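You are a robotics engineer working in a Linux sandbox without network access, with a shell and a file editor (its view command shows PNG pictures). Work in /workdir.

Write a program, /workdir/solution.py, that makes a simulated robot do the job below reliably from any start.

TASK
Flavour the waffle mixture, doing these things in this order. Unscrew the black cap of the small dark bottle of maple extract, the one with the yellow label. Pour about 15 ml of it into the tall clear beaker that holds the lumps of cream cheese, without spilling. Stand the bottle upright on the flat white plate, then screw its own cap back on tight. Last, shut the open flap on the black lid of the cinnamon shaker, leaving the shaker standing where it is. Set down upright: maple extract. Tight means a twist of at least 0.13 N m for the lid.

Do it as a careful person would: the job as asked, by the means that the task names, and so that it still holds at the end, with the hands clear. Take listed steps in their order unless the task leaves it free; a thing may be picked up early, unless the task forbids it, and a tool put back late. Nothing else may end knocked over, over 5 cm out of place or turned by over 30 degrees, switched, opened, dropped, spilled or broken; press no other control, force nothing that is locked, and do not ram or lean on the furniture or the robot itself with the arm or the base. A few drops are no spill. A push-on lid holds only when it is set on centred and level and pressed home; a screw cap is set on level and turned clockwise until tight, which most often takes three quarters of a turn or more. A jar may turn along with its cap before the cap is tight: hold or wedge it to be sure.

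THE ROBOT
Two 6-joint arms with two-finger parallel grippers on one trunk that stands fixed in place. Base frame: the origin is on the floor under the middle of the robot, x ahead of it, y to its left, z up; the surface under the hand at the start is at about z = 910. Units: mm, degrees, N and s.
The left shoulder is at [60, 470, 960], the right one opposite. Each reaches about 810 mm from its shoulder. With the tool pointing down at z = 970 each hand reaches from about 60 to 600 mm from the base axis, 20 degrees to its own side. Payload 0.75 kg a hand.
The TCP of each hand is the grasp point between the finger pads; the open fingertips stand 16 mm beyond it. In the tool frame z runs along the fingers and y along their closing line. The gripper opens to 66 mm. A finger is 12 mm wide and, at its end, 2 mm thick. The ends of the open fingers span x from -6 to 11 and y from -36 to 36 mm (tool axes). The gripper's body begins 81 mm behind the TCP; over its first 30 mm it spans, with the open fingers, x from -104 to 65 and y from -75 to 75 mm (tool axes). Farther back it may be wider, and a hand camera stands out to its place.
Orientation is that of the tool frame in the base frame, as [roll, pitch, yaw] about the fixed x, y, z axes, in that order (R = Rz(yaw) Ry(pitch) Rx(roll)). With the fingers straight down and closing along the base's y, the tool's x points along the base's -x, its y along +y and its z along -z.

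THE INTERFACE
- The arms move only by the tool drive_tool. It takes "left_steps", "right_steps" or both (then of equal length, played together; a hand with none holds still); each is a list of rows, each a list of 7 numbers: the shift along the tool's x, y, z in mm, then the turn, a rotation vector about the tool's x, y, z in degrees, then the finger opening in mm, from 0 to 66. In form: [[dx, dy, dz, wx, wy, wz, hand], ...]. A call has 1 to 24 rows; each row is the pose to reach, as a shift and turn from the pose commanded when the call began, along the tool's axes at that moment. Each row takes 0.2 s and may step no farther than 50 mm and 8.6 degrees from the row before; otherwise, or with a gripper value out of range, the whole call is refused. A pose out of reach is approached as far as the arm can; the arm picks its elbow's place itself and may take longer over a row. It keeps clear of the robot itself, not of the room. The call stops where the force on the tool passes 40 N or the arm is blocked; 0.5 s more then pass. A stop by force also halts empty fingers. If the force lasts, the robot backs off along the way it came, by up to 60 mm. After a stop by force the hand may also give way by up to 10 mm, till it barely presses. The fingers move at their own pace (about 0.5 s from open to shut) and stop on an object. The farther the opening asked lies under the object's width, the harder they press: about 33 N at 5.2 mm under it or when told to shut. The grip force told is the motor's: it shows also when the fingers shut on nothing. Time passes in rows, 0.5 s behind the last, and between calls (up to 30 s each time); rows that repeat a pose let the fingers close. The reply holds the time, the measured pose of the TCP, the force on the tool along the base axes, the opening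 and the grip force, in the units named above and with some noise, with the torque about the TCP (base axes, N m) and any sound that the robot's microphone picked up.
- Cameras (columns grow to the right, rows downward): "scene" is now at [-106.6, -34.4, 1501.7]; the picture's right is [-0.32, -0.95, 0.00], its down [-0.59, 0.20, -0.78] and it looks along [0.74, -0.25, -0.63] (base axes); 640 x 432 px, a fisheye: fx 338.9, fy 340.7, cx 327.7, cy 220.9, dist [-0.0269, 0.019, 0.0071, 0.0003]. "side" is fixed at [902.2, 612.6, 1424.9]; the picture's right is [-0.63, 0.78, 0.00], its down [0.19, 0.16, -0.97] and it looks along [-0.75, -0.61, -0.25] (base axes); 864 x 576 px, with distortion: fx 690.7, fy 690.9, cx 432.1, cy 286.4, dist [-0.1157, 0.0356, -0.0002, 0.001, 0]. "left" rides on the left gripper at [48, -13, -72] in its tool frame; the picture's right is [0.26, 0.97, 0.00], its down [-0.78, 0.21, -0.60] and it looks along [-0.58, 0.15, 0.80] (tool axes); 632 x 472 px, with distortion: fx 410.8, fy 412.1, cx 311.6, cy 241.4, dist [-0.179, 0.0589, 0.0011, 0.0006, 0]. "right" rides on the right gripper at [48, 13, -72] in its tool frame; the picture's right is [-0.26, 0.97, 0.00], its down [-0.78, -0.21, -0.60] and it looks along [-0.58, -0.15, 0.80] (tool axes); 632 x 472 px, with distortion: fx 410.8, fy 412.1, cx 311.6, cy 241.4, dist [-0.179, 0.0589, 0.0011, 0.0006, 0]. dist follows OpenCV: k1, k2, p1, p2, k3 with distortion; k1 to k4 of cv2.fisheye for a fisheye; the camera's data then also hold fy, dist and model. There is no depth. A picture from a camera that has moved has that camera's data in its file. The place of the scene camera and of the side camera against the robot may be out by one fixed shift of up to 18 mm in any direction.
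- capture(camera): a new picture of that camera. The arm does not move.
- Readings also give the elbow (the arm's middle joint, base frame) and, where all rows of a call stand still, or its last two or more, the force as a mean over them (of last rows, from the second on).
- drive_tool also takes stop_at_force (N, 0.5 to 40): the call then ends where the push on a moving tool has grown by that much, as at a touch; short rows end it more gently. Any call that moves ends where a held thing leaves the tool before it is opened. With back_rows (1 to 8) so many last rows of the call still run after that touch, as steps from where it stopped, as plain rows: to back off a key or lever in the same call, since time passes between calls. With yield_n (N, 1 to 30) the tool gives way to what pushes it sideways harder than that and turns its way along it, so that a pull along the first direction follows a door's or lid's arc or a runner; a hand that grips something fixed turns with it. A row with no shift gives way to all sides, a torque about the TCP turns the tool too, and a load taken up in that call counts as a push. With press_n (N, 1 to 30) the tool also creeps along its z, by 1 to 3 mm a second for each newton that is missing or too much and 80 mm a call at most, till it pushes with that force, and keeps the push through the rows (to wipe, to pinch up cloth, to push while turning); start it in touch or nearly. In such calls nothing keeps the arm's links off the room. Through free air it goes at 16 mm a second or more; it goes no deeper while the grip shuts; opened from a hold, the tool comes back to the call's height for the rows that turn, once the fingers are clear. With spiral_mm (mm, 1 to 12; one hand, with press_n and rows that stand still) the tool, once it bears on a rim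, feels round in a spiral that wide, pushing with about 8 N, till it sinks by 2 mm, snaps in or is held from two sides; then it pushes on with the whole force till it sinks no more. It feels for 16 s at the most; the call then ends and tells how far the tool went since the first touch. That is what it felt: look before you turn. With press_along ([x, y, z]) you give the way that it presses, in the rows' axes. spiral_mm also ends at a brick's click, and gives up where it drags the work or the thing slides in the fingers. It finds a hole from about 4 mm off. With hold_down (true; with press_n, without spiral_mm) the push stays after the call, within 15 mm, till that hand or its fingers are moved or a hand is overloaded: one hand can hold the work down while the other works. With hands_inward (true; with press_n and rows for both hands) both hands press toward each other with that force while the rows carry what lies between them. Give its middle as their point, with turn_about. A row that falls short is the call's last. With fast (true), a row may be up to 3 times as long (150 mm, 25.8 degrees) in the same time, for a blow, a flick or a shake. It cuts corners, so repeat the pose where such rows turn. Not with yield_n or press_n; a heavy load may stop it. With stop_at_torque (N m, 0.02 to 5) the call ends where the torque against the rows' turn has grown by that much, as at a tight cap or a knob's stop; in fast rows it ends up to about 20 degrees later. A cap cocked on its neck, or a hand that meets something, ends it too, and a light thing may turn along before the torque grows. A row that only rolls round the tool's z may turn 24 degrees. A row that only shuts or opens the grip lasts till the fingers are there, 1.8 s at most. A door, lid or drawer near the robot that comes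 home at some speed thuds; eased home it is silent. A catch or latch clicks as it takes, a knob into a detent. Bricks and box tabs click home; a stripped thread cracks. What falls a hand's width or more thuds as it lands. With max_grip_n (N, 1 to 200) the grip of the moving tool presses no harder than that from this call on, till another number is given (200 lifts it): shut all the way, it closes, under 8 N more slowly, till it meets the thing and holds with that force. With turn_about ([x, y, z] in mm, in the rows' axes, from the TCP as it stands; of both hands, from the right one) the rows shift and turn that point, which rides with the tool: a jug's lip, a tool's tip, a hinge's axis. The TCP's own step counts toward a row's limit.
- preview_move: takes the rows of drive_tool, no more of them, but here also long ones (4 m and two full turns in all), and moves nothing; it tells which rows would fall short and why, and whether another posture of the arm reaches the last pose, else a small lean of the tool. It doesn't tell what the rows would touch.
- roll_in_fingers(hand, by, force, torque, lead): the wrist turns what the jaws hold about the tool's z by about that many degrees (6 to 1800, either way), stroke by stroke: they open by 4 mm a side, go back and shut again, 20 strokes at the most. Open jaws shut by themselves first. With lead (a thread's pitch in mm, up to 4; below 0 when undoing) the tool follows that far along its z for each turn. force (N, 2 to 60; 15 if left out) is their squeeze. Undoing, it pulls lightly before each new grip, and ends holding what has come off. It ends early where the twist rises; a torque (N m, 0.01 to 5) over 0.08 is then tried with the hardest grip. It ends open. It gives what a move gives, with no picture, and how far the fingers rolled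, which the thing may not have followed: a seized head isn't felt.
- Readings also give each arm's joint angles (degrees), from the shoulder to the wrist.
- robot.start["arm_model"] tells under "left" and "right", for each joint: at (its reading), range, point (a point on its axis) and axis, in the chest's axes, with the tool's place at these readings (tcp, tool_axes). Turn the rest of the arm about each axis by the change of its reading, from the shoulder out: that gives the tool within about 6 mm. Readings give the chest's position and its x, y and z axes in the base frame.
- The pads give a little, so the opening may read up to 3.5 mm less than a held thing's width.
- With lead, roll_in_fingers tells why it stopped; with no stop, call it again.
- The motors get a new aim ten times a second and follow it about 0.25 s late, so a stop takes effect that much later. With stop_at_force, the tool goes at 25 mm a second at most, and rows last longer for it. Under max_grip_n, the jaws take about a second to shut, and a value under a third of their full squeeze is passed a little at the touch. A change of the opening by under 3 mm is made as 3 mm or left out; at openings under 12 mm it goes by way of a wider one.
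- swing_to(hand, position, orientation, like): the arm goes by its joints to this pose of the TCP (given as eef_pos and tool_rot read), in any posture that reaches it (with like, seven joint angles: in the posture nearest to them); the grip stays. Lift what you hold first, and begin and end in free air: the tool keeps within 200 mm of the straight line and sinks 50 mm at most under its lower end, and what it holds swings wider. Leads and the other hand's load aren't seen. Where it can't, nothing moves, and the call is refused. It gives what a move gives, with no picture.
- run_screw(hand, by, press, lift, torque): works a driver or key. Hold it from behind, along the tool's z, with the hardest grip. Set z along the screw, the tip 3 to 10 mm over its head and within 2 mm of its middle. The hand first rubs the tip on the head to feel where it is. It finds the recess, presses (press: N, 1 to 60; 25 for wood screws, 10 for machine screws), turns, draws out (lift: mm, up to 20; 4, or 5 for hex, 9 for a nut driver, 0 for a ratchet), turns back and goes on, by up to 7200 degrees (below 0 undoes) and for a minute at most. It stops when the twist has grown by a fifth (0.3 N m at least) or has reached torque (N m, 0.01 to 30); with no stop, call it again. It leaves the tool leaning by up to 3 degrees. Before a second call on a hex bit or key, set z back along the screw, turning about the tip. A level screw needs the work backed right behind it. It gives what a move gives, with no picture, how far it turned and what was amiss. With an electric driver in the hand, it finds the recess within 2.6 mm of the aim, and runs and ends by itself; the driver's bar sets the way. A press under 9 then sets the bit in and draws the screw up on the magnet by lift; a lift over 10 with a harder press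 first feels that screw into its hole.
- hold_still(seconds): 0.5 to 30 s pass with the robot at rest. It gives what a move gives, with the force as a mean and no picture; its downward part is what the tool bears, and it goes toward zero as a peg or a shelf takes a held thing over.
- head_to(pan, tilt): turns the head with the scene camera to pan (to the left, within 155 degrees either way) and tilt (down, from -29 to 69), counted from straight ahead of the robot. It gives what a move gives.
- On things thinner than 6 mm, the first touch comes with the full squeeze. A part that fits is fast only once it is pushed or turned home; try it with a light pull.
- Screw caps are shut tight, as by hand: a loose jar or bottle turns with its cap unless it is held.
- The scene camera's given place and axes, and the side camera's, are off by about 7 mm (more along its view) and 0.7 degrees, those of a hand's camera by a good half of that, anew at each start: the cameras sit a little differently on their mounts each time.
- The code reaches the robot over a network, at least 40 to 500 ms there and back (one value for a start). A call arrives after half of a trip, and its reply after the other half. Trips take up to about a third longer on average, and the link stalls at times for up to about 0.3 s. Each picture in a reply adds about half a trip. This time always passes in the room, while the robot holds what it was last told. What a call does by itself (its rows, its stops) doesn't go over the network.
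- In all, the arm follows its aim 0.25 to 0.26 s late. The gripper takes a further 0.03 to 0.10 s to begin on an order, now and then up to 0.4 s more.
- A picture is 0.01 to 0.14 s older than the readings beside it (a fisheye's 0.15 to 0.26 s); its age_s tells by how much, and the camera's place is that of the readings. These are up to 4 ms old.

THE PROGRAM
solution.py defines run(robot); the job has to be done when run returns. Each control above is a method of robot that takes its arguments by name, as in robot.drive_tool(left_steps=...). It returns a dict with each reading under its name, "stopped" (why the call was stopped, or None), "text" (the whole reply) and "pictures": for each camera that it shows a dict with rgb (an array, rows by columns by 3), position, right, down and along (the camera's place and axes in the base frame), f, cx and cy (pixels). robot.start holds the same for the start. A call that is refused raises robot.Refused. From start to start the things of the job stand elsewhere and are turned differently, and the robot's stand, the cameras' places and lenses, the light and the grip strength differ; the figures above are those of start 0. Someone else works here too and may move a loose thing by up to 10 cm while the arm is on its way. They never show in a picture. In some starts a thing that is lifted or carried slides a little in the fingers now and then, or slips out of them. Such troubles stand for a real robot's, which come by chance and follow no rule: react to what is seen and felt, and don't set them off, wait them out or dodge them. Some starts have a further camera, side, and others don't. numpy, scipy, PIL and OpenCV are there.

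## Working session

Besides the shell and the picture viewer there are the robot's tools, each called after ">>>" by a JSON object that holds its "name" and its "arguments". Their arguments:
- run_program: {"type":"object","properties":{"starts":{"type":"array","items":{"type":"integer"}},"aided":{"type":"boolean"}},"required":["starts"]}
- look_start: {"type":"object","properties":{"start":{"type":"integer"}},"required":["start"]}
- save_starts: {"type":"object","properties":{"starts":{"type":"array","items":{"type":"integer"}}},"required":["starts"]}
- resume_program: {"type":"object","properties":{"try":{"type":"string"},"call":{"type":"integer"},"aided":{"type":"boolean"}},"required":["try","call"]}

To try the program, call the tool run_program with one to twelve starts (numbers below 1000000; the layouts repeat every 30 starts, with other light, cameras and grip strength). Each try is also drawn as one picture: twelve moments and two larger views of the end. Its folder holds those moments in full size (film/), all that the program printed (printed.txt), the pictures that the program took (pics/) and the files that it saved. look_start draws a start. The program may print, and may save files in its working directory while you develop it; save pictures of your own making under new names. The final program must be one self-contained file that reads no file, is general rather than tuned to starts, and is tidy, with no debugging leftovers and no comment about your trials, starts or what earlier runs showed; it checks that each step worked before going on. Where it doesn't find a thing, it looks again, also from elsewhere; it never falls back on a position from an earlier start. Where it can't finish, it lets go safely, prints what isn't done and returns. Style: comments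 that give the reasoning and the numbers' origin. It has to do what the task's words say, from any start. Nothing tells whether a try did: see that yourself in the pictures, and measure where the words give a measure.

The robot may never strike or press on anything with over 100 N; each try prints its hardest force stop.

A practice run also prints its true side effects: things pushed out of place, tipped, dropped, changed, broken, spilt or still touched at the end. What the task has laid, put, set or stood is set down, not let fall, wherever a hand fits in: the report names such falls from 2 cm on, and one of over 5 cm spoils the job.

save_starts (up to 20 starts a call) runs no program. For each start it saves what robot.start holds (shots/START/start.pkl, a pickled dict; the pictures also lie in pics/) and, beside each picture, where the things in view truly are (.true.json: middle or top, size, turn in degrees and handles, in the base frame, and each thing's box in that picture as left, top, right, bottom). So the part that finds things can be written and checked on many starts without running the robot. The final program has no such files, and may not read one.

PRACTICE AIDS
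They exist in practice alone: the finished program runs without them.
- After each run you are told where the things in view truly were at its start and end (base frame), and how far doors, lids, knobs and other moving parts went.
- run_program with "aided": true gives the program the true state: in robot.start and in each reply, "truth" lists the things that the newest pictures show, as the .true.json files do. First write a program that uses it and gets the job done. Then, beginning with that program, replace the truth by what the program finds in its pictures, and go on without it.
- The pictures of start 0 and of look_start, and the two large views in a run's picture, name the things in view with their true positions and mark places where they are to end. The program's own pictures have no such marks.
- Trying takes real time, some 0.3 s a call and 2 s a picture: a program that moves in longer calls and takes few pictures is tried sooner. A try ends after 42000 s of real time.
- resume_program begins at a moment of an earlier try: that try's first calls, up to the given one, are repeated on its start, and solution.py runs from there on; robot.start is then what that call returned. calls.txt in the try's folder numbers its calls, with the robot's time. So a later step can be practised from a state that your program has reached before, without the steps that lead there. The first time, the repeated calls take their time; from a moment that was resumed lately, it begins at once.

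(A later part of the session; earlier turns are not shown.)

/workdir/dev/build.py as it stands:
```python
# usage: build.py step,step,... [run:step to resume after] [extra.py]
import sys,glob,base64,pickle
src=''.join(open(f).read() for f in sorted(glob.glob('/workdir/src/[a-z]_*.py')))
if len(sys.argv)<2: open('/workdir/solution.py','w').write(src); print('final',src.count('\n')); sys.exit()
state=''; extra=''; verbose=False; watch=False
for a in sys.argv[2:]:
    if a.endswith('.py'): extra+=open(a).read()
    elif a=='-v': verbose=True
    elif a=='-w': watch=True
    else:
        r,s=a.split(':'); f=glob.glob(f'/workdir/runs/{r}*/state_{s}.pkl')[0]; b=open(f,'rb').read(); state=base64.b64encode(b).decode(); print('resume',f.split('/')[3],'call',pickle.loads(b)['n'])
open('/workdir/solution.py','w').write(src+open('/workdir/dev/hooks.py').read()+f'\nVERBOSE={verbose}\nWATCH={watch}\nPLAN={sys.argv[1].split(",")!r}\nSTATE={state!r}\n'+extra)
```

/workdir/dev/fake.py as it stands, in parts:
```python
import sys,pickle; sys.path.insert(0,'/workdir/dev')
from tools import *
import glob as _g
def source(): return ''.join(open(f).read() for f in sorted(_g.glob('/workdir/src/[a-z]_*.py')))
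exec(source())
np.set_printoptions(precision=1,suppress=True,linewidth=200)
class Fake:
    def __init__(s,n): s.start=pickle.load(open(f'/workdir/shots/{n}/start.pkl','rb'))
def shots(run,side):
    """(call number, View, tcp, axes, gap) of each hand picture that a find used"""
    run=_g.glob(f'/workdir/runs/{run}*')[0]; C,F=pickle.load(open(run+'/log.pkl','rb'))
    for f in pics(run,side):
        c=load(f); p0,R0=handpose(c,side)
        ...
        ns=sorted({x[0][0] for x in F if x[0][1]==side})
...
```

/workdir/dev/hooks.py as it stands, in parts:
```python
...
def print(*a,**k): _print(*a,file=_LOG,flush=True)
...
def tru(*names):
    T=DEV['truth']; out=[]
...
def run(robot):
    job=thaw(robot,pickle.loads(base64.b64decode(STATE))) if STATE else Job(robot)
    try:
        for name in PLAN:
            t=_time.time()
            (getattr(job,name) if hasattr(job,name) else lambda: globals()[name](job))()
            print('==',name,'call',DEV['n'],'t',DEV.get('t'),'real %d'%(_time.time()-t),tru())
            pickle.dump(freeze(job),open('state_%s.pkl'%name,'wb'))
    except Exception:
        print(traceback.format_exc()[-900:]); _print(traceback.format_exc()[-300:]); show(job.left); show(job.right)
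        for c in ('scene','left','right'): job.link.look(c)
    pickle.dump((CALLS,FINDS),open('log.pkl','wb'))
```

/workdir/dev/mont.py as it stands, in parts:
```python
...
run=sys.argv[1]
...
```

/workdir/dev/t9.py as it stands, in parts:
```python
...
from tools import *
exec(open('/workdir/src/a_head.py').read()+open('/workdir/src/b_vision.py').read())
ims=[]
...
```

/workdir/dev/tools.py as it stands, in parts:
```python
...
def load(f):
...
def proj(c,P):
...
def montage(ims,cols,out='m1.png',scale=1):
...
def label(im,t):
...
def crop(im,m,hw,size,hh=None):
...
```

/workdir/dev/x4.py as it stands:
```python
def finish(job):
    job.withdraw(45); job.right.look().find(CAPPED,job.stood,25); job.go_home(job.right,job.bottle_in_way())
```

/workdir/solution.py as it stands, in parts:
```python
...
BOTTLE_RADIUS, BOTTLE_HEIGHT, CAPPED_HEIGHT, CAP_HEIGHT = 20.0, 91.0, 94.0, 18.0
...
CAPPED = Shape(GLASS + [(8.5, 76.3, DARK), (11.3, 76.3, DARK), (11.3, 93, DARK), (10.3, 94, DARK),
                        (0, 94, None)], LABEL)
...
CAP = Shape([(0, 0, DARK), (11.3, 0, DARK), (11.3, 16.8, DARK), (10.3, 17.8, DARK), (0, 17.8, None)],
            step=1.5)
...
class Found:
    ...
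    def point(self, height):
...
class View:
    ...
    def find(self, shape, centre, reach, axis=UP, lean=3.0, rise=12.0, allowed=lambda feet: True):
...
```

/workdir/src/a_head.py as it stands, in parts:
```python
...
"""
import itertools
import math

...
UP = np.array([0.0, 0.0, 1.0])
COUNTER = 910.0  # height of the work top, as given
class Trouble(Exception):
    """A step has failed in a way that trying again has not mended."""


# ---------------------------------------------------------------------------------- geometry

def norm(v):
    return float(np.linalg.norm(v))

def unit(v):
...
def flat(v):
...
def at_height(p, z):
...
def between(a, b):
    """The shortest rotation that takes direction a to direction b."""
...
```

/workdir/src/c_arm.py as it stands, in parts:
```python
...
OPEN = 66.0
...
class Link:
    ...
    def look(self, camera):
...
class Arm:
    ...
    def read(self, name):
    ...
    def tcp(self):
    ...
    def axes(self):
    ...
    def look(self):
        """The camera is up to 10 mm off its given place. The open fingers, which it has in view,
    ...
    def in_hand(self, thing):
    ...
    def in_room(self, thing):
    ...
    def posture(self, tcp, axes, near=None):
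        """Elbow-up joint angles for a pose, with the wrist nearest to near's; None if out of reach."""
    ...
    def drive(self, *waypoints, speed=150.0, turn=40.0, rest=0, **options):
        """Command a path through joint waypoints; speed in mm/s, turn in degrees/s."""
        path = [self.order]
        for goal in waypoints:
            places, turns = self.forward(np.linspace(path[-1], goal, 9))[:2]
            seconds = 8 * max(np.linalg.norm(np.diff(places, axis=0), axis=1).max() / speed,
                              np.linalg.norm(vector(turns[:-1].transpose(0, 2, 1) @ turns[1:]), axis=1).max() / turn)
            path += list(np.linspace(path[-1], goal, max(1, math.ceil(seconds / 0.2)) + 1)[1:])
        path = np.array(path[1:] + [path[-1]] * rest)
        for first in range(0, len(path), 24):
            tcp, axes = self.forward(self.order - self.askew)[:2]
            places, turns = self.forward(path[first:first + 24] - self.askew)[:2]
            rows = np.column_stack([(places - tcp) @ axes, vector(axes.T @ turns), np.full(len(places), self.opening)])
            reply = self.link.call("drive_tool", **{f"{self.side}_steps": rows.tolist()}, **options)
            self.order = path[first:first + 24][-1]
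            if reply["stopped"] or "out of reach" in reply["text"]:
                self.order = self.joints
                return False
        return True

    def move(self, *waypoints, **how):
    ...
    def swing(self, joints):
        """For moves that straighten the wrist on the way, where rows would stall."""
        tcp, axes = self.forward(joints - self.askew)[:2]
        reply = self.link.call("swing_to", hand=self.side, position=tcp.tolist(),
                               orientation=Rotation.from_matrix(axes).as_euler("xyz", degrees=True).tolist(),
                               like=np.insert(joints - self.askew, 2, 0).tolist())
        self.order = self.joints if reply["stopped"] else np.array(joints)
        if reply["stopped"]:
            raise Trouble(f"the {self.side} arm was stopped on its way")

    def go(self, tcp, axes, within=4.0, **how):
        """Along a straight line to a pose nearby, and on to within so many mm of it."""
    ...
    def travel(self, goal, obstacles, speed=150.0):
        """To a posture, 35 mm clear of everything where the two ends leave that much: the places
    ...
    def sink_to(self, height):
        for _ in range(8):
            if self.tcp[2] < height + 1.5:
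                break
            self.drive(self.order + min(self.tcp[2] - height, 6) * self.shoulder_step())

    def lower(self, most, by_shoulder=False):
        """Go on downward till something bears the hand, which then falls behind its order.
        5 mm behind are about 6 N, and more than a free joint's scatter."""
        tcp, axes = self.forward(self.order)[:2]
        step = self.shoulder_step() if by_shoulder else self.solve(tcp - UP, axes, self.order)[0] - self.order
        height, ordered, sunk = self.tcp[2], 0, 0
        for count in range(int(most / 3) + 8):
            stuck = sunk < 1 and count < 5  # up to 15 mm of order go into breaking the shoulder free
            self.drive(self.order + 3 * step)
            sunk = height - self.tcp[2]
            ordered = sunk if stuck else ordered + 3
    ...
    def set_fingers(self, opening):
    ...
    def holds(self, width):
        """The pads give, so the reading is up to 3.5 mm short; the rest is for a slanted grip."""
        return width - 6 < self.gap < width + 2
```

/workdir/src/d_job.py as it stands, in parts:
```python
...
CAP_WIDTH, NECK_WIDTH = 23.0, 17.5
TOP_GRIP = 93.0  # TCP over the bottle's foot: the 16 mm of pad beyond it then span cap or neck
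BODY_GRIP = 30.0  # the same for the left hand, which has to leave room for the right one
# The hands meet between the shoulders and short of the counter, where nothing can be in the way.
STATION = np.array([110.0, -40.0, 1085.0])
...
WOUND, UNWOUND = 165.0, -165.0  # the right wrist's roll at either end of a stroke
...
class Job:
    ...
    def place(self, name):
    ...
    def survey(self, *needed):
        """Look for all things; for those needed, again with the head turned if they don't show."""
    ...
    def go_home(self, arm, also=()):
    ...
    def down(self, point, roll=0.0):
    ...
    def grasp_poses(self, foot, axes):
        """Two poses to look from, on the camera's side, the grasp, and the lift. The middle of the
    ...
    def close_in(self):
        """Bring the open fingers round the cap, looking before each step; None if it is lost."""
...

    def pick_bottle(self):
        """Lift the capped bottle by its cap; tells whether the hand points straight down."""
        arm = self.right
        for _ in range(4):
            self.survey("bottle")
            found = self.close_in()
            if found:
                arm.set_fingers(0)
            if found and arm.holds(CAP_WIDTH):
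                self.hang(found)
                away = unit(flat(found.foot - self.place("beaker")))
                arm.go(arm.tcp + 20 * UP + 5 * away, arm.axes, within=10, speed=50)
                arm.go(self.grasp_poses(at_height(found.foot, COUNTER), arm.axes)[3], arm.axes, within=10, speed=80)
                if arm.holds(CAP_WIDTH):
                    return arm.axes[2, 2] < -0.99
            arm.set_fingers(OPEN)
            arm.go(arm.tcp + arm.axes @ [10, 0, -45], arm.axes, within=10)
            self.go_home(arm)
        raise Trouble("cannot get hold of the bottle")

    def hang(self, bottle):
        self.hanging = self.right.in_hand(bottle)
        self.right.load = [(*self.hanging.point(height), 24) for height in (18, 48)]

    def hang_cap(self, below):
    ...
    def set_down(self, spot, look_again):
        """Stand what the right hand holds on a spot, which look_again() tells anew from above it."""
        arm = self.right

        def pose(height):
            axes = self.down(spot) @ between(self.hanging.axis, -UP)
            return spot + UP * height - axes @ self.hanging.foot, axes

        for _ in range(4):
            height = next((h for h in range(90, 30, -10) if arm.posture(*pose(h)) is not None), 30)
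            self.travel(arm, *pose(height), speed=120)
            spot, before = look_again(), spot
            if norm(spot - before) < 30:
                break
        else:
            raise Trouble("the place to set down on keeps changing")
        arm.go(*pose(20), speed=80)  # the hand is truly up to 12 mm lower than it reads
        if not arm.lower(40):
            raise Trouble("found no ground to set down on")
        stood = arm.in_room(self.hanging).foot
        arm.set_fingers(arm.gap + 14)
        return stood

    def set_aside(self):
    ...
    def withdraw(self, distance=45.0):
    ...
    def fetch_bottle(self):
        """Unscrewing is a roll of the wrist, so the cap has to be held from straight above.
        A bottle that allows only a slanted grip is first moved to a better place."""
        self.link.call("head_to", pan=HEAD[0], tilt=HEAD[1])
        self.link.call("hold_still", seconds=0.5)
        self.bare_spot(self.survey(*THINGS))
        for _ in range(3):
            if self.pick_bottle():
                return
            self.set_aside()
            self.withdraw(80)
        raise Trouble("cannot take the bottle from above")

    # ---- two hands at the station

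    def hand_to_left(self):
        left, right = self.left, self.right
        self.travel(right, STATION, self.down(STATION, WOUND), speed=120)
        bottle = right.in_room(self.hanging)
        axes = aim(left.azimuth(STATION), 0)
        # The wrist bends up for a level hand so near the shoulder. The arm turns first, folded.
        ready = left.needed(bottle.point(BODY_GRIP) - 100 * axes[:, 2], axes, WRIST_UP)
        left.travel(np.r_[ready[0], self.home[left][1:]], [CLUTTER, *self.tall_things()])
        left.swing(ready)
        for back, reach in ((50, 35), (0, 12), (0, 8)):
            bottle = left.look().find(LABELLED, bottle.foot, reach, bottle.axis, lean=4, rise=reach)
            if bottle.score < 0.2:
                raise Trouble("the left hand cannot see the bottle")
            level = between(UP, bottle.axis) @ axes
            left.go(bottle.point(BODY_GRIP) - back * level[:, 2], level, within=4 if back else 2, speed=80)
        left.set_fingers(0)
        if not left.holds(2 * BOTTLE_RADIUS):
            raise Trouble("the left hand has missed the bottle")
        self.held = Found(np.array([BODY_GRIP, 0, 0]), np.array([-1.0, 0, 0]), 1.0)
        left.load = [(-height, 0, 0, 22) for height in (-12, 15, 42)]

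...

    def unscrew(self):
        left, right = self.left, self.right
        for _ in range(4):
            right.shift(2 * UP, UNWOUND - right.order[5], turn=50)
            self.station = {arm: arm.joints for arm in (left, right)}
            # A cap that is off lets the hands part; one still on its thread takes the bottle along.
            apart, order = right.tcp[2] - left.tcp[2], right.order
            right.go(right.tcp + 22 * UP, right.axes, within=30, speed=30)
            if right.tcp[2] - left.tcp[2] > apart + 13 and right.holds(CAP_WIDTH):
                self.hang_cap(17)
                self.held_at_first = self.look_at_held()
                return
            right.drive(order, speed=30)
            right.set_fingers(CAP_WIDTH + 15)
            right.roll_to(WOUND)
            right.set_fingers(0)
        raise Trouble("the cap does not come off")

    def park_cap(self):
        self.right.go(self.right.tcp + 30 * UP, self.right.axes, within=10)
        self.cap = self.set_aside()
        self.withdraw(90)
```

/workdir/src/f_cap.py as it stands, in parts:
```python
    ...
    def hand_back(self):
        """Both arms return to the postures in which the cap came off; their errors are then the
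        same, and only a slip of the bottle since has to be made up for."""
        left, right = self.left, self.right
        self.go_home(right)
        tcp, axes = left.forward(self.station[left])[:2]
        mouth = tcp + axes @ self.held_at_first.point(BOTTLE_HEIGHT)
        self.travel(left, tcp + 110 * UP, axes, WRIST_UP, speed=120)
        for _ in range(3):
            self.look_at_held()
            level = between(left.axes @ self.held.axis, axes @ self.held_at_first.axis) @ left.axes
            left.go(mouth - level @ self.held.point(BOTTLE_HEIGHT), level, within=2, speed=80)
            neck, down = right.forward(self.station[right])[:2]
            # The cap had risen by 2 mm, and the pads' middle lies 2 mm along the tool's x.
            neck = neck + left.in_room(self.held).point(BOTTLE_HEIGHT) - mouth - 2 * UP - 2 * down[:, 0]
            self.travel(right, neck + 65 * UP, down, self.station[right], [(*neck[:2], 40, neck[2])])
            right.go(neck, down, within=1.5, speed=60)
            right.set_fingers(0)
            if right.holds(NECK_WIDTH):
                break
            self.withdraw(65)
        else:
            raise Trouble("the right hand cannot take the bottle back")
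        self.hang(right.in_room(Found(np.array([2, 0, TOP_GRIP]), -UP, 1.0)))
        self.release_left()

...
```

```bash
cd /workdir; cut -c1-210 runs/026_start0/log.txt | head -8; python3 - <<'E'
import pickle,numpy as np
C,F=pickle.load(open('/workdir/runs/026_start0/log.pkl','rb'))
for n,name,r in C:
    if 15<n<35 or n>45: print(n,name,r['clock'],r['right_eef_pos'],r['right_tool_rot'],r['right_finger_gap'],r['right_grip_force'],r['right_force'])
E
ls runs/026_start0/film; python3 dev/mont.py 26 '*' 3 0.8 | tail -1; ls runs/026_start0/pics | grep png | tr '\n' ' '
```

```text
   find (7, 'right') CAPPED 0.55 [478.9 -82.  907.9] d [-3.2 15.4 -2.1] lean [-1.9  2.3]
   find (10, 'right') CAPPED 0.54 [466.4 -65.2 909.6] d [ 1.   0.9 -0.4] lean [ 0.  -0.2]
   find (12, 'right') CAPPED 0.53 [465.8 -66.3 911. ] d [-0.8  0.1  1.6] lean [-0.7 -0.6]
   find (16, 'right') CAPPED 0.45 [462.8 -69.4 910.3] d [0.7 0.  0.4] lean [-0.9 -0.5]
   fingers 0 17 right [ 457.7  -72.5 1003.8] q [44.8 33.7 52.2  0.6 80.5 -0.1] lead [-0.1 -0.5  0.2  0.2 -0.3  0. ] gap 21.6 F [-17.0, -15.9, -1.7] T -0.03
      before maple  [399.0, -650.0, 957.0] y-89.0 t3 | lid [398.0, -652.0, 997.0] y-89.0 t3 | rel 0
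   lower 31 True [ 393.9 -641.7 1021.8] by [ 3.6 -1.1 -1.9] maple  [400.0, -651.0, 956.0] y-89.0 t4 | lid [401.0, -653.0, 996.0] y-89.0 t4 | rel 0
   fingers 35 32 right [ 396.1 -642.8 1016.9] q [-27.5  -4.6 104.8   0.7  66.2  -0.4] lead [-0.   0.2  0.3 -0.2  0.1 -0. ] gap 35.6 F [-0.5, 0.4, 2.7] T 0.05
17 drive_tool 36.4 [470.0, -76.1, 1005.6] [-177.2, 15.5, -134.6] 21.6 33.0 [-17.0, -15.9, -1.7]
18 drive_tool 37.8 [472.2, -79.4, 1023.1] [-177.2, 15.3, -134.7] 21.6 33.3 [-20.8, -19.4, -11.4]
19 drive_tool 39.7 [450.8, -95.7, 1078.7] [-177.2, 13.9, -134.8] 21.6 33.1 [-0.3, -1.3, -11.4]
20 drive_tool 40.6 [450.8, -95.5, 1087.4] [-177.4, 15.3, -135.6] 21.6 32.8 [22.6, 23.3, 11.6]
21 drive_tool 44.9 [405.4, -471.5, 1102.4] [-177.8, 16.7, -178.4] 21.6 33.1 [14.9, 0.1, 7.2]
23 drive_tool 49.7 [394.6, -650.8, 1095.3] [-177.7, 15.5, 153.8] 21.6 33.2 [-12.8, 6.5, -10.4]
25 drive_tool 54.0 [394.5, -653.8, 1023.5] [-177.4, 15.1, 153.8] 21.6 33.2 [1.1, -1.8, 7.0]
27 drive_tool 55.3 [396.0, -654.4, 1022.2] [-177.3, 15.6, 153.8] 21.6 32.5 [4.9, -1.7, 13.2]
28 drive_tool 56.2 [397.4, -654.1, 1022.0] [-177.3, 16.0, 153.9] 21.6 33.3 [4.8, -3.3, 16.3]
29 drive_tool 57.1 [398.3, -654.6, 1021.7] [-177.3, 16.3, 153.9] 21.6 32.9 [8.3, -5.5, 19.3]
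30 drive_tool 58.1 [398.1, -654.7, 1021.7] [-177.5, 16.4, 154.0] 21.6 32.6 [-0.4, 1.0, 8.7]
32 drive_tool 59.8 [396.8, -654.8, 1018.7] [-177.3, 15.5, 154.0] 35.6 0.1 [-0.5, 0.4, 2.7]
33 drive_tool 61.9 [375.7, -648.7, 1100.1] [-177.3, 16.3, 153.2] 35.6 0.2 [0.9, -0.4, -8.6]
34 drive_tool 63.5 [375.3, -648.5, 1102.9] [-177.4, 16.2, 153.0] 65.6 0.0 [-0.9, 0.6, -10.0]
47 drive_tool 89.6 [398.2, -649.5, 1003.2] [-176.8, 1.8, 154.3] 21.6 33.3 [3.1, -3.0, 8.9]
48 drive_tool 91.2 [400.0, -653.0, 1025.8] [-176.8, 1.9, 154.1] 23.2 0.1 [1.0, 1.0, -9.1]
49 drive_tool 92.5 [399.2, -653.5, 1028.9] [-176.7, 2.0, 154.0] 0.0 26.3 [-2.0, 0.2, -0.6]
00_0s.png
01_6s.png
02_13s.png
03_21s.png
04_32s.png
05_45s.png
06_54s.png
07_63s.png
08_68s.png
09_77s.png
10_90s.png
11_94s.png
/workdir/runs/026_start0 22
000_left.png 000_right.png 000_scene.png 000_side.png 003_scene.png 004_scene.png 007_scene.png 008_right.png 011_scene.png 012_right.png 015_right.png 020_right.png 028_scene.png 030_scene.png 032_scene.png 037_scene.png 042_scene.png 044_scene.png 045_right.png 048_scene.png 049_right.png 052_right.png 055_right.png 060_scene.png 061_left.png 062_right.png 
```

View /workdir/runs/026_start0/film.png

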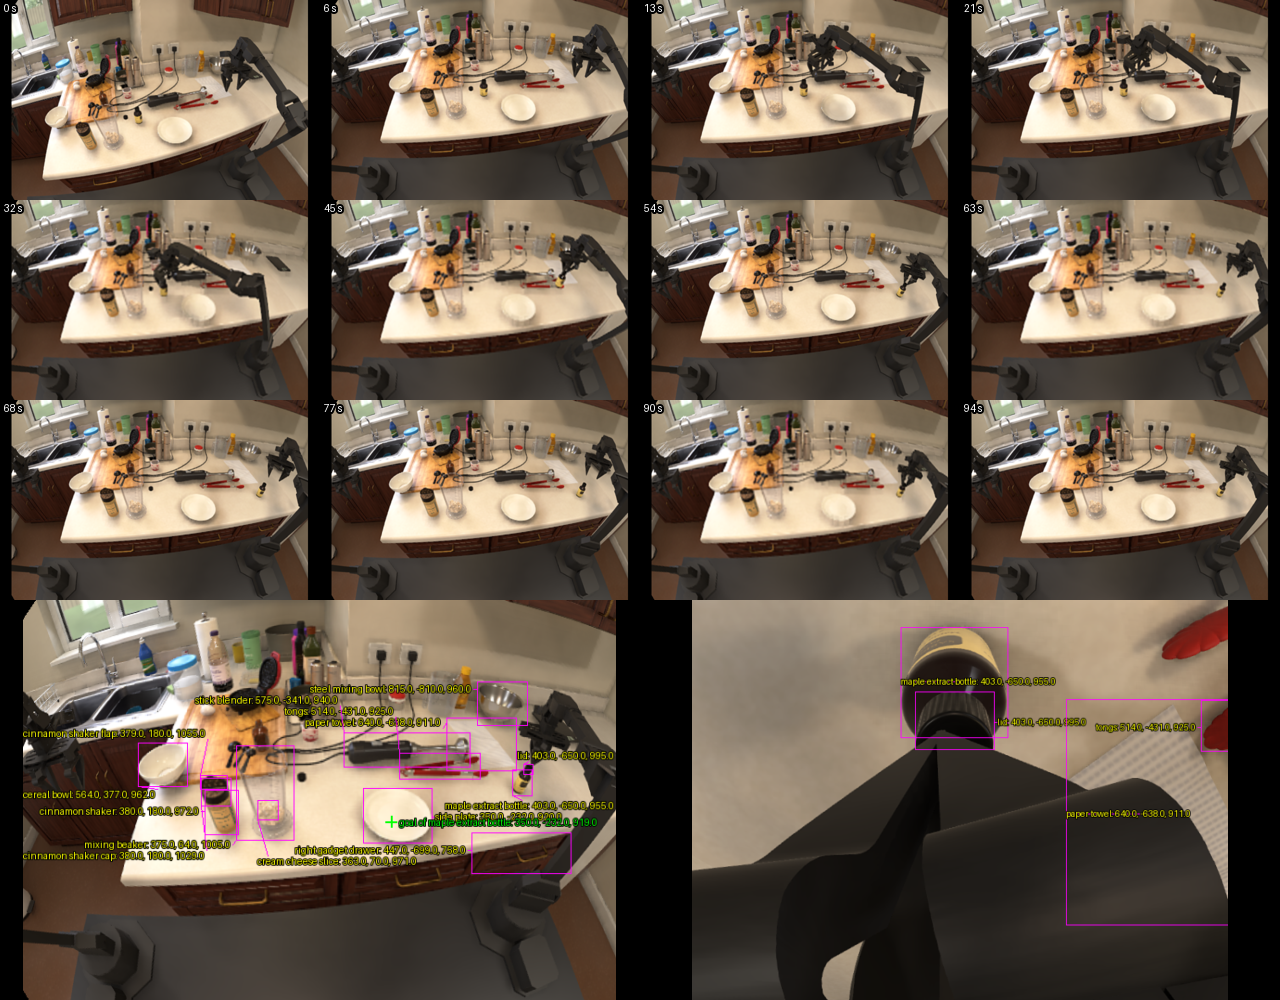

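```bash
cd /workdir; ls runs/026_start0/pics | grep true | head -3; cat > dev/t23.py <<'E'
exec(open('/workdir/dev/fake.py').read())
run='/workdir/runs/026_start0/'; ims=[]
for f,p in (('pics/028_scene',(440,-300,1050)),('pics/030_scene',(398,-650,1070)),('pics/032_scene',(398,-650,1000)),('pics/037_scene',(398,-650,1000))):
    c=load(run+f); m=proj(c,np.array(p,float))[0]; ims.append(label(crop(((c['rgb']/255.)**.6*255).astype(np.uint8),m,45,400)[0],f))
for f in ('04_32s','05_45s','06_54s','10_90s'):
    im=cv2.imread(run+'film/'+f+'.png')[:,:,::-1]; print(im.shape); m={'04_32s':(335,175),'05_45s':(525,155),'06_54s':(550,175),'10_90s':(550,175)}[f]
    ims.append(label(crop(((im/255.)**.6*255).astype(np.uint8),np.array(m)*im.shape[1]/640,45*im.shape[1]/640,400)[0],f))
montage(ims,4,'m1.png')
E
python3 dev/t23.py
```

```text
(400, 640, 3)
(400, 640, 3)
(400, 640, 3)
(400, 640, 3)
```

View /workdir/m1.png

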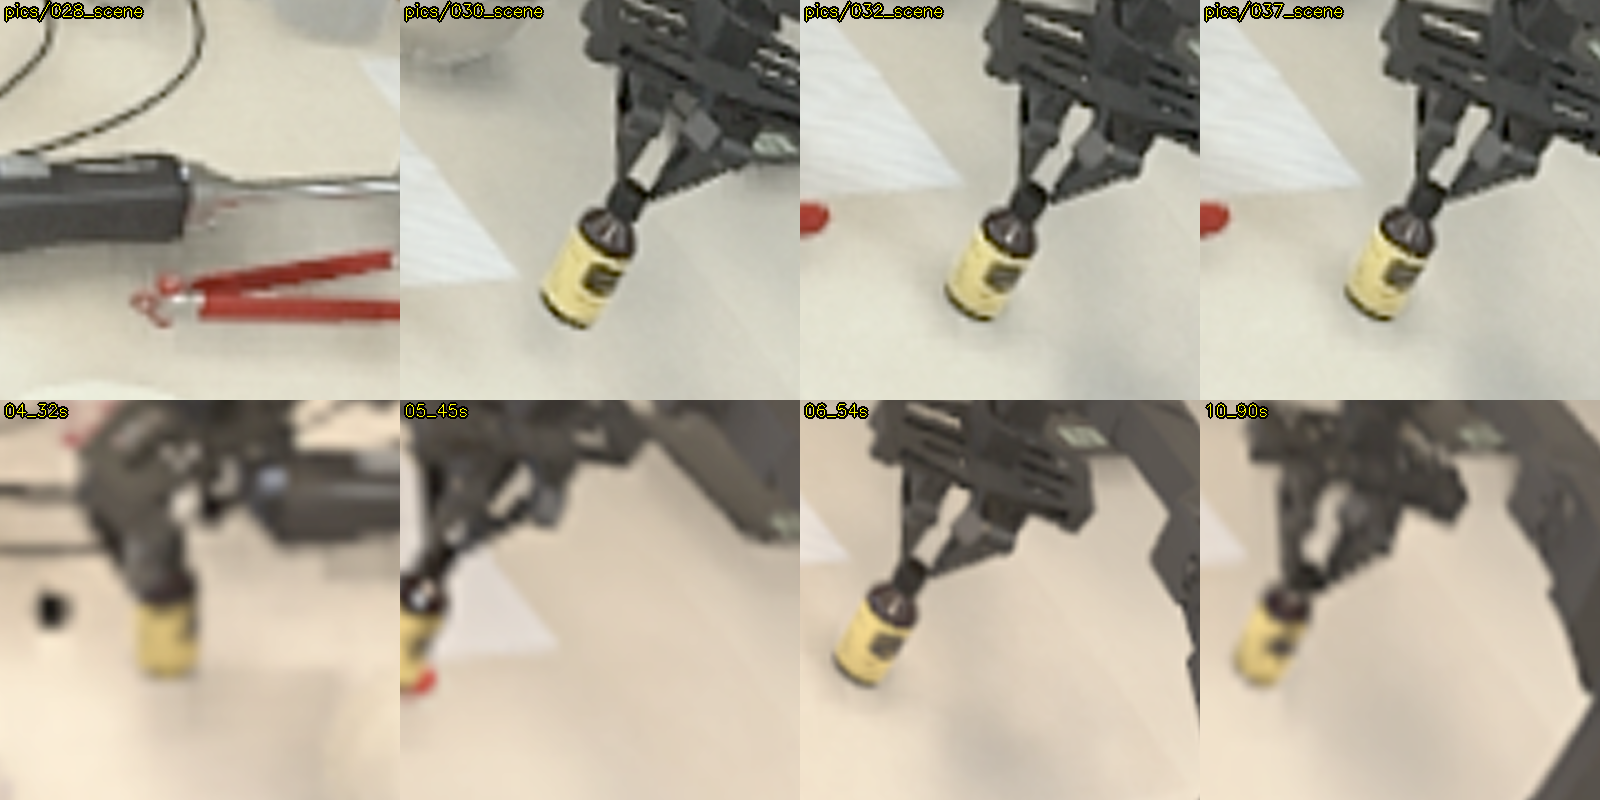

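```bash
cd /workdir; python3 - <<'E'
p='/workdir/src/a_head.py'; s=open(p).read()
s=s.replace('''has not mended."""

''','''has not mended."""


class Slipped(Trouble):
    """What a hand held has left its fingers."""

''')
open(p,'w').write(s)

p='/workdir/src/c_arm.py'; s=open(p).read()
s=s.replace('''            if reply["stopped"] or "out of reach" in reply["text"]:
                self.order = self.joints
                return False
        return True
''','''            if self.fell_short(reply):
                return False
        return True

    def fell_short(self, reply):
        if not reply["stopped"] and "out of reach" not in reply["text"]:
            return False
        self.order = self.joints
        if "left the tool" in reply["text"]:
            raise Slipped(f"the {self.side} hand has lost what it held")
        return True
''')
s=s.replace('''        self.order = self.joints if reply["stopped"] else np.array(joints)
        if reply["stopped"]:
''','''        self.order = np.array(joints)
        if self.fell_short(reply):
''')
s+='''

    def check_hold(self, width):
        if not self.holds(width):
            raise Slipped(f"the {self.side} hand has lost what it held")
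'''
s=s.replace("width + 2\n\n\n    def check","width + 2\n\n    def check")
open(p,'w').write(s)

p='/workdir/src/d_job.py'; s=open(p).read()
s=s.replace('''TOP_GRIP = 93.0  # TCP over the bottle's foot: the 16 mm of pad beyond it then span cap or neck
''','''# TCP over the bottle's foot, to hold cap or neck as deep as the shoulder lets the fingertips go.
TOP_GRIP, NECK_GRIP = 90.0, 91.5
''')
a=s.index("    def pick_bottle(self)"); b=s.index("    def hang(self")
s=s[:a]+'''    def pick_bottle(self):
        arm = self.right
        self.survey("bottle")
        found = self.close_in()
        if not found:
            return False
        arm.set_fingers(0)
        arm.check_hold(CAP_WIDTH)
        self.hang(found)
        away = unit(flat(found.foot - self.place("beaker")))
        arm.go(arm.tcp + 20 * UP + 5 * away, arm.axes, within=10, speed=50)
        arm.check_hold(CAP_WIDTH)
        arm.go(self.grasp_poses(at_height(found.foot, COUNTER), arm.axes)[3], arm.axes, within=10, speed=80)
        return True

    def start_over(self):
        """Open the right hand and take it out of the scene camera's way."""
        arm = self.right
        arm.set_fingers(OPEN)
        if arm.tcp[2] < COUNTER + CAPPED_HEIGHT + 40:
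            arm.go(arm.tcp + arm.axes @ [10, 0, -45], arm.axes, within=10)
        self.go_home(arm)

'''+s[b:]
a=s.index("        for _ in range(3):\n            if self.pick_bottle():"); b=s.index("    # ---- two hands")
s=s[:a]+'''        for _ in range(8):
            try:
                if not self.pick_bottle():
                    self.start_over()
                elif self.right.axes[2, 2] > -0.99:
                    self.set_aside()
                    self.withdraw(80)
                else:
                    self.travel(self.right, STATION, self.down(STATION, WOUND), speed=120)
                    return self.right.check_hold(CAP_WIDTH)
            except Slipped:
                self.start_over()
        raise Trouble("cannot get hold of the bottle")

'''+s[b:]
s=s.replace('''        self.travel(right, STATION, self.down(STATION, WOUND), speed=120)
        bottle = right.in_room''','''        bottle = right.in_room''')
s=s.replace('''        arm.go(*pose(20), speed=80)  # the hand is truly up to 12 mm lower than it reads
        if not arm.lower(40):''','''        # The hand is truly up to 12 mm lower than it reads, and the load may have slid down.
        arm.go(*pose(28), speed=80)
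        if not arm.lower(48):''')
s=s.replace("range(90, 30, -10) if arm.posture(*pose(h)) is not None), 30)","range(90, 40, -10) if arm.posture(*pose(h)) is not None), 40)")
s=s.replace('''    def unscrew(self):
        left, right = self.left, self.right
''','''    def mend_grip(self):
        """The bottle may have slid in the right hand, which has to hold the cap deep and in line."""
        right = self.right
        for _ in range(3):
            believed = right.in_room(self.hanging)
            bottle = right.look().find(CAPPED, believed.foot - 6 * UP, 12, believed.axis, lean=3, rise=16)
            if bottle.score < 0.2:
                return
            self.hang(bottle)
            if norm(bottle.point(TOP_GRIP) - right.tcp) < 4:
                return
            right.set_fingers(CAP_WIDTH + 15)
            right.go(bottle.point(TOP_GRIP), between(right.axes[:, 2], -bottle.axis) @ right.axes, within=1.5, speed=40)
            right.set_fingers(0)
            self.hang(bottle)

    def unscrew(self):
        left, right = self.left, self.right
        self.mend_grip()
        self.grip_height = (right.tcp - right.in_room(self.hanging).foot)[2]
''')
s=s.replace("self.hang_cap(17)","self.hang_cap(16)")
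s=s.replace("        self.cap = self.set_aside()\n","        self.cap = at_height(self.set_aside(), COUNTER)\n")
open(p,'w').write(s)

p='/workdir/src/f_cap.py'; s=open(p).read()
s=s.replace('''            # The cap had risen by 2 mm, and the pads' middle lies 2 mm along the tool's x.
            neck = neck + left.in_room(self.held).point(BOTTLE_HEIGHT) - mouth - 2 * UP - 2 * down[:, 0]
''','''            # The cap had risen by 2 mm, and the pads' middle lies 2 mm along the tool's x.
            neck = (neck + left.in_room(self.held).point(BOTTLE_HEIGHT) - mouth
                    + UP * (NECK_GRIP - self.grip_height - 2) - 2 * down[:, 0])
''')
s=s.replace("np.array([2, 0, TOP_GRIP])","np.array([2, 0, NECK_GRIP])")
s=s.replace('''            if arm.holds(CAP_WIDTH):
                self.hang_cap(arm.tcp[2] - cap.foot[2])
                arm.go(arm.tcp + 70 * UP, arm.axes, within=10, speed=80)
            if arm.holds(CAP_WIDTH):
                return
            arm.set_fingers(OPEN)
''','''            if arm.holds(CAP_WIDTH):
                self.hang_cap(arm.tcp[2] - cap.foot[2])
                with contextlib.suppress(Slipped):
                    arm.go(arm.tcp + 20 * UP, arm.axes, within=10, speed=50)
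                    arm.go(arm.tcp + 50 * UP, arm.axes, within=10, speed=80)
                    return arm.check_hold(CAP_WIDTH)
            arm.set_fingers(OPEN)
''')
open(p,'w').write(s)
p='/workdir/src/a_head.py'; s=open(p).read()
s=s.replace("import itertools\n","import contextlib\nimport itertools\n"); open(p,'w').write(s)
E
cat >> dev/x4.py <<'E'
def capshot(job):
    a=job.right; v=a.look(); b=a.in_room(job.hanging); f=a.in_hand(v.find(CAP,b.foot-4*UP,5,lean=3,rise=10)); print('cap in hand',f.foot,f.axis*57.3,'believed',job.hanging.foot,tru())
E
python3 dev/build.py fetch_bottle,hand_to_left,unscrew,park_cap,hand_back,stand_on_plate,pick_cap,capshot,set_cap_on,screw_tight,finish,shut_flap -w dev/x4.py; python3 -c "import ast;ast.parse(open('solution.py').read())"; sed -i 's/_print(traceback.format_exc()\[-300:\])/_print(traceback.format_exc()[-80:])/; s/print(traceback.format_exc()\[-900:\])/print("FAIL",name,[(f.name,f.lineno) for f in traceback.extract_tb(__import__("sys").exc_info()[2])][1:],traceback.format_exc().split("\\n")[-2])/' dev/hooks.py; python3 dev/build.py fetch_bottle,hand_to_left,unscrew,park_cap,hand_back,stand_on_plate,pick_cap,capshot,set_cap_on,screw_tight,finish,shut_flap -w dev/x4.py; python3 -c "import ast;ast.parse(open('solution.py').read())"
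```

```text
(no output)
```

>>> {"name": "run_program", "arguments": {"starts": [0], "aided": true}}

```text
start 0: the program ran to its end; ended at 85 s after 55 calls; force stops 0; side effects: none; picture: runs/027_start0/film.png
truly, at the start (base frame, mm): maple extract bottle middle [473.0, -79.0, 955.0], turned -17.0 degrees; mixing beaker middle [375.0, 64.0, 1005.0], turned -117.0 degrees; side plate middle [350.0, -232.0, 920.0], turned 100.0 degrees; cinnamon shaker flap middle [379.0, 180.0, 1055.0], turned to 88.0 degrees (shut 0.0, open 110.0); tongs middle [514.0, -431.0, 925.0], turned -90.0 degrees; cinnamon shaker cap middle [380.0, 180.0, 1029.0], turned -90.0 degrees; cereal bowl middle [564.0, 377.0, 962.0], turned -90.0 degrees; cinnamon shaker middle [380.0, 180.0, 972.0], turned -90.0 degrees; stick blender middle [575.0, -341.0, 940.0], turned -90.0 degrees; blender button middle [575.0, -232.0, 969.0], slid to -0.0 (shut 0.0, open 3.0); cream cheese slice middle [363.0, 70.0, 971.0]
truly, at the end (base frame, mm): maple extract bottle middle [394.0, -654.0, 955.0], turned -89.0 degrees; mixing beaker middle [375.0, 64.0, 1005.0], turned -117.0 degrees; side plate middle [350.0, -232.0, 920.0], turned 100.0 degrees; cinnamon shaker flap middle [379.0, 180.0, 1055.0], turned to 88.0 degrees (shut 0.0, open 110.0); lid middle [394.0, -654.0, 995.0], turned -89.0 degrees; blender beater disc middle [575.0, -517.0, 940.0], turned to -0.0 degrees (shut 0.0, open 360.0); tongs middle [514.0, -431.0, 925.0], turned -90.0 degrees; paper towel middle [640.0, -638.0, 911.0], its own corners [[503.0, -568.0, 911.0], [508.0, -718.0, 911.0], [777.0, -708.0, 911.0], [772.0, -558.0, 911.0]], 100% lying open; cinnamon shaker cap middle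 [380.0, 180.0, 1029.0], turned -90.0 degrees; right gadget drawer middle [447.0, -699.0, 758.0], slid to 0.0 (shut 0.0, open 360.0); cereal bowl middle [564.0, 377.0, 962.0], turned -90.0 degrees; cinnamon shaker middle [380.0, 180.0, 972.0], turned -90.0 degrees; cream cheese slice middle [363.0, 70.0, 971.0]
truly, parts that move: cinnamon shaker flap turns from 0 (shut) to 110 (open) degrees: 88 at the start, 88 to 88 on the way, 88 at the end; blender button slides from 0 (shut) to 3 (open) mm: -0 at the start, -0 to -0 on the way, -0 at the end; right gadget drawer slides from 0 (shut) to 360 (open) mm: 0 at the start, 0 to 0 on the way, 0 at the end; cane syrup bottle flip lid turns from 0 (shut) to 150 (open) degrees: -0 at the start, -0 to -0 on the way, -0 at the end; left gadget drawer slides from 0 (shut) to 360 (open) mm: 0 at the start, 0 to 0 on the way, 0 at the end; blender beater disc turns from 0 (shut) to 360 (open) degrees: -0 at the start, -0 to -0 on the way, -0 at the end
ble(f"cannot find the {missing[0]}")
<run_path>.Trouble: cannot find the bottle
```

```bash
cd /workdir; ls; cat runs/027_start0/log.txt | tail -50; wc -l src/*
```

```text
dev
m1.png
m2.png
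pics
runs
shots
solution.py
src
start0
tab.py
   find (7, 'right') CAPPED 0.56 [479.7 -81.5 909. ] d [-2.6 16.1 -1. ] lean [-2.   2.2]
   find (10, 'right') CAPPED 0.54 [466.  -66.3 909.9] d [ 0.3  0.5 -0.1] lean [-0.2 -0.1]
   find (12, 'right') CAPPED 0.51 [464.1 -66.8 910.4] d [-0.6  0.4  0.9] lean [-0.4 -0.5]
   find (14, 'right') CAPPED 0.44 [462.1 -69.7 910.3] d [ 0.1 -0.4  0.7] lean [-0.7 -0.4]
   find (18, 'right') CAPPED 0.45 [457.6 -72.4 906.1] d [-1.1 -1.  -3.5] lean [0.4 0.5]
   fingers 0 19 right [ 458.9  -71.4 1002.3] q [45.  31.9 56.  -0.1 76.1  0.1] lead [-0.  -2.3 -0.   0.4  0.1 -0.1] gap 22.0 F [17.9, 17.8, 4.5] T 0.01
      before maple  [394.0, -656.0, 983.0] y-90.0 t2 | lid [393.0, -657.0, 1023.0] y-90.0 t2 | rel 0
   lower 39 True [ 390.2 -646.5 1032.1] by [  2.3   0.3 -28.1] maple  [395.0, -655.0, 956.0] y-89.0 t2 | lid [395.0, -656.0, 996.0] y-89.0 t2 | rel 0
   fingers 35 40 right [ 391.6 -645.6 1003.3] q [-28.3  -6.2 109.6   1.   60.3  -0.4] lead [ 0.   0.3  0.2 -0.7  0.   0.4] gap 35.6 F [2.9, -0.7, 5.4] T -0.01
   fingers 66 42 right [ 368.7 -636.2 1085.4] q [-28.7 -12.8 100.8   0.9  74.8  -0.3] lead [ 0.1 -1.3 -0.3 -0.6 -0.1  0.3] gap 65.6 F [3.7, -0.6, -5.7] T -0.03
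FAIL fetch_bottle [('fetch_bottle', 980), ('pick_bottle', 912), ('survey', 813)] <run_path>.Trouble: cannot find the bottle
    52 left [ 300.4  470.1 1157.7] q [ -0.2 -19.1  90.8   0.1 109.   -0.3] lead [ 0.1 -0.1  0.  -0.1 -0.2  0. ] gap 66.0 F [1.1, 0.8, 1.8] T -0.05
    52 right [ 368.8 -636.5 1088.7] q [-28.8 -13.1 100.5   0.9  74.8  -0.3] lead [ 0.1 -1.  -0.  -0.6 -0.1  0.3] gap 65.6 F [4.6, -2.1, -0.4] T -0.05
   76 src/a_head.py
  345 src/b_vision.py
  332 src/c_arm.py
  311 src/d_job.py
  105 src/e_pour.py
  168 src/f_cap.py
   58 src/g_flap.py
 1395 total
```

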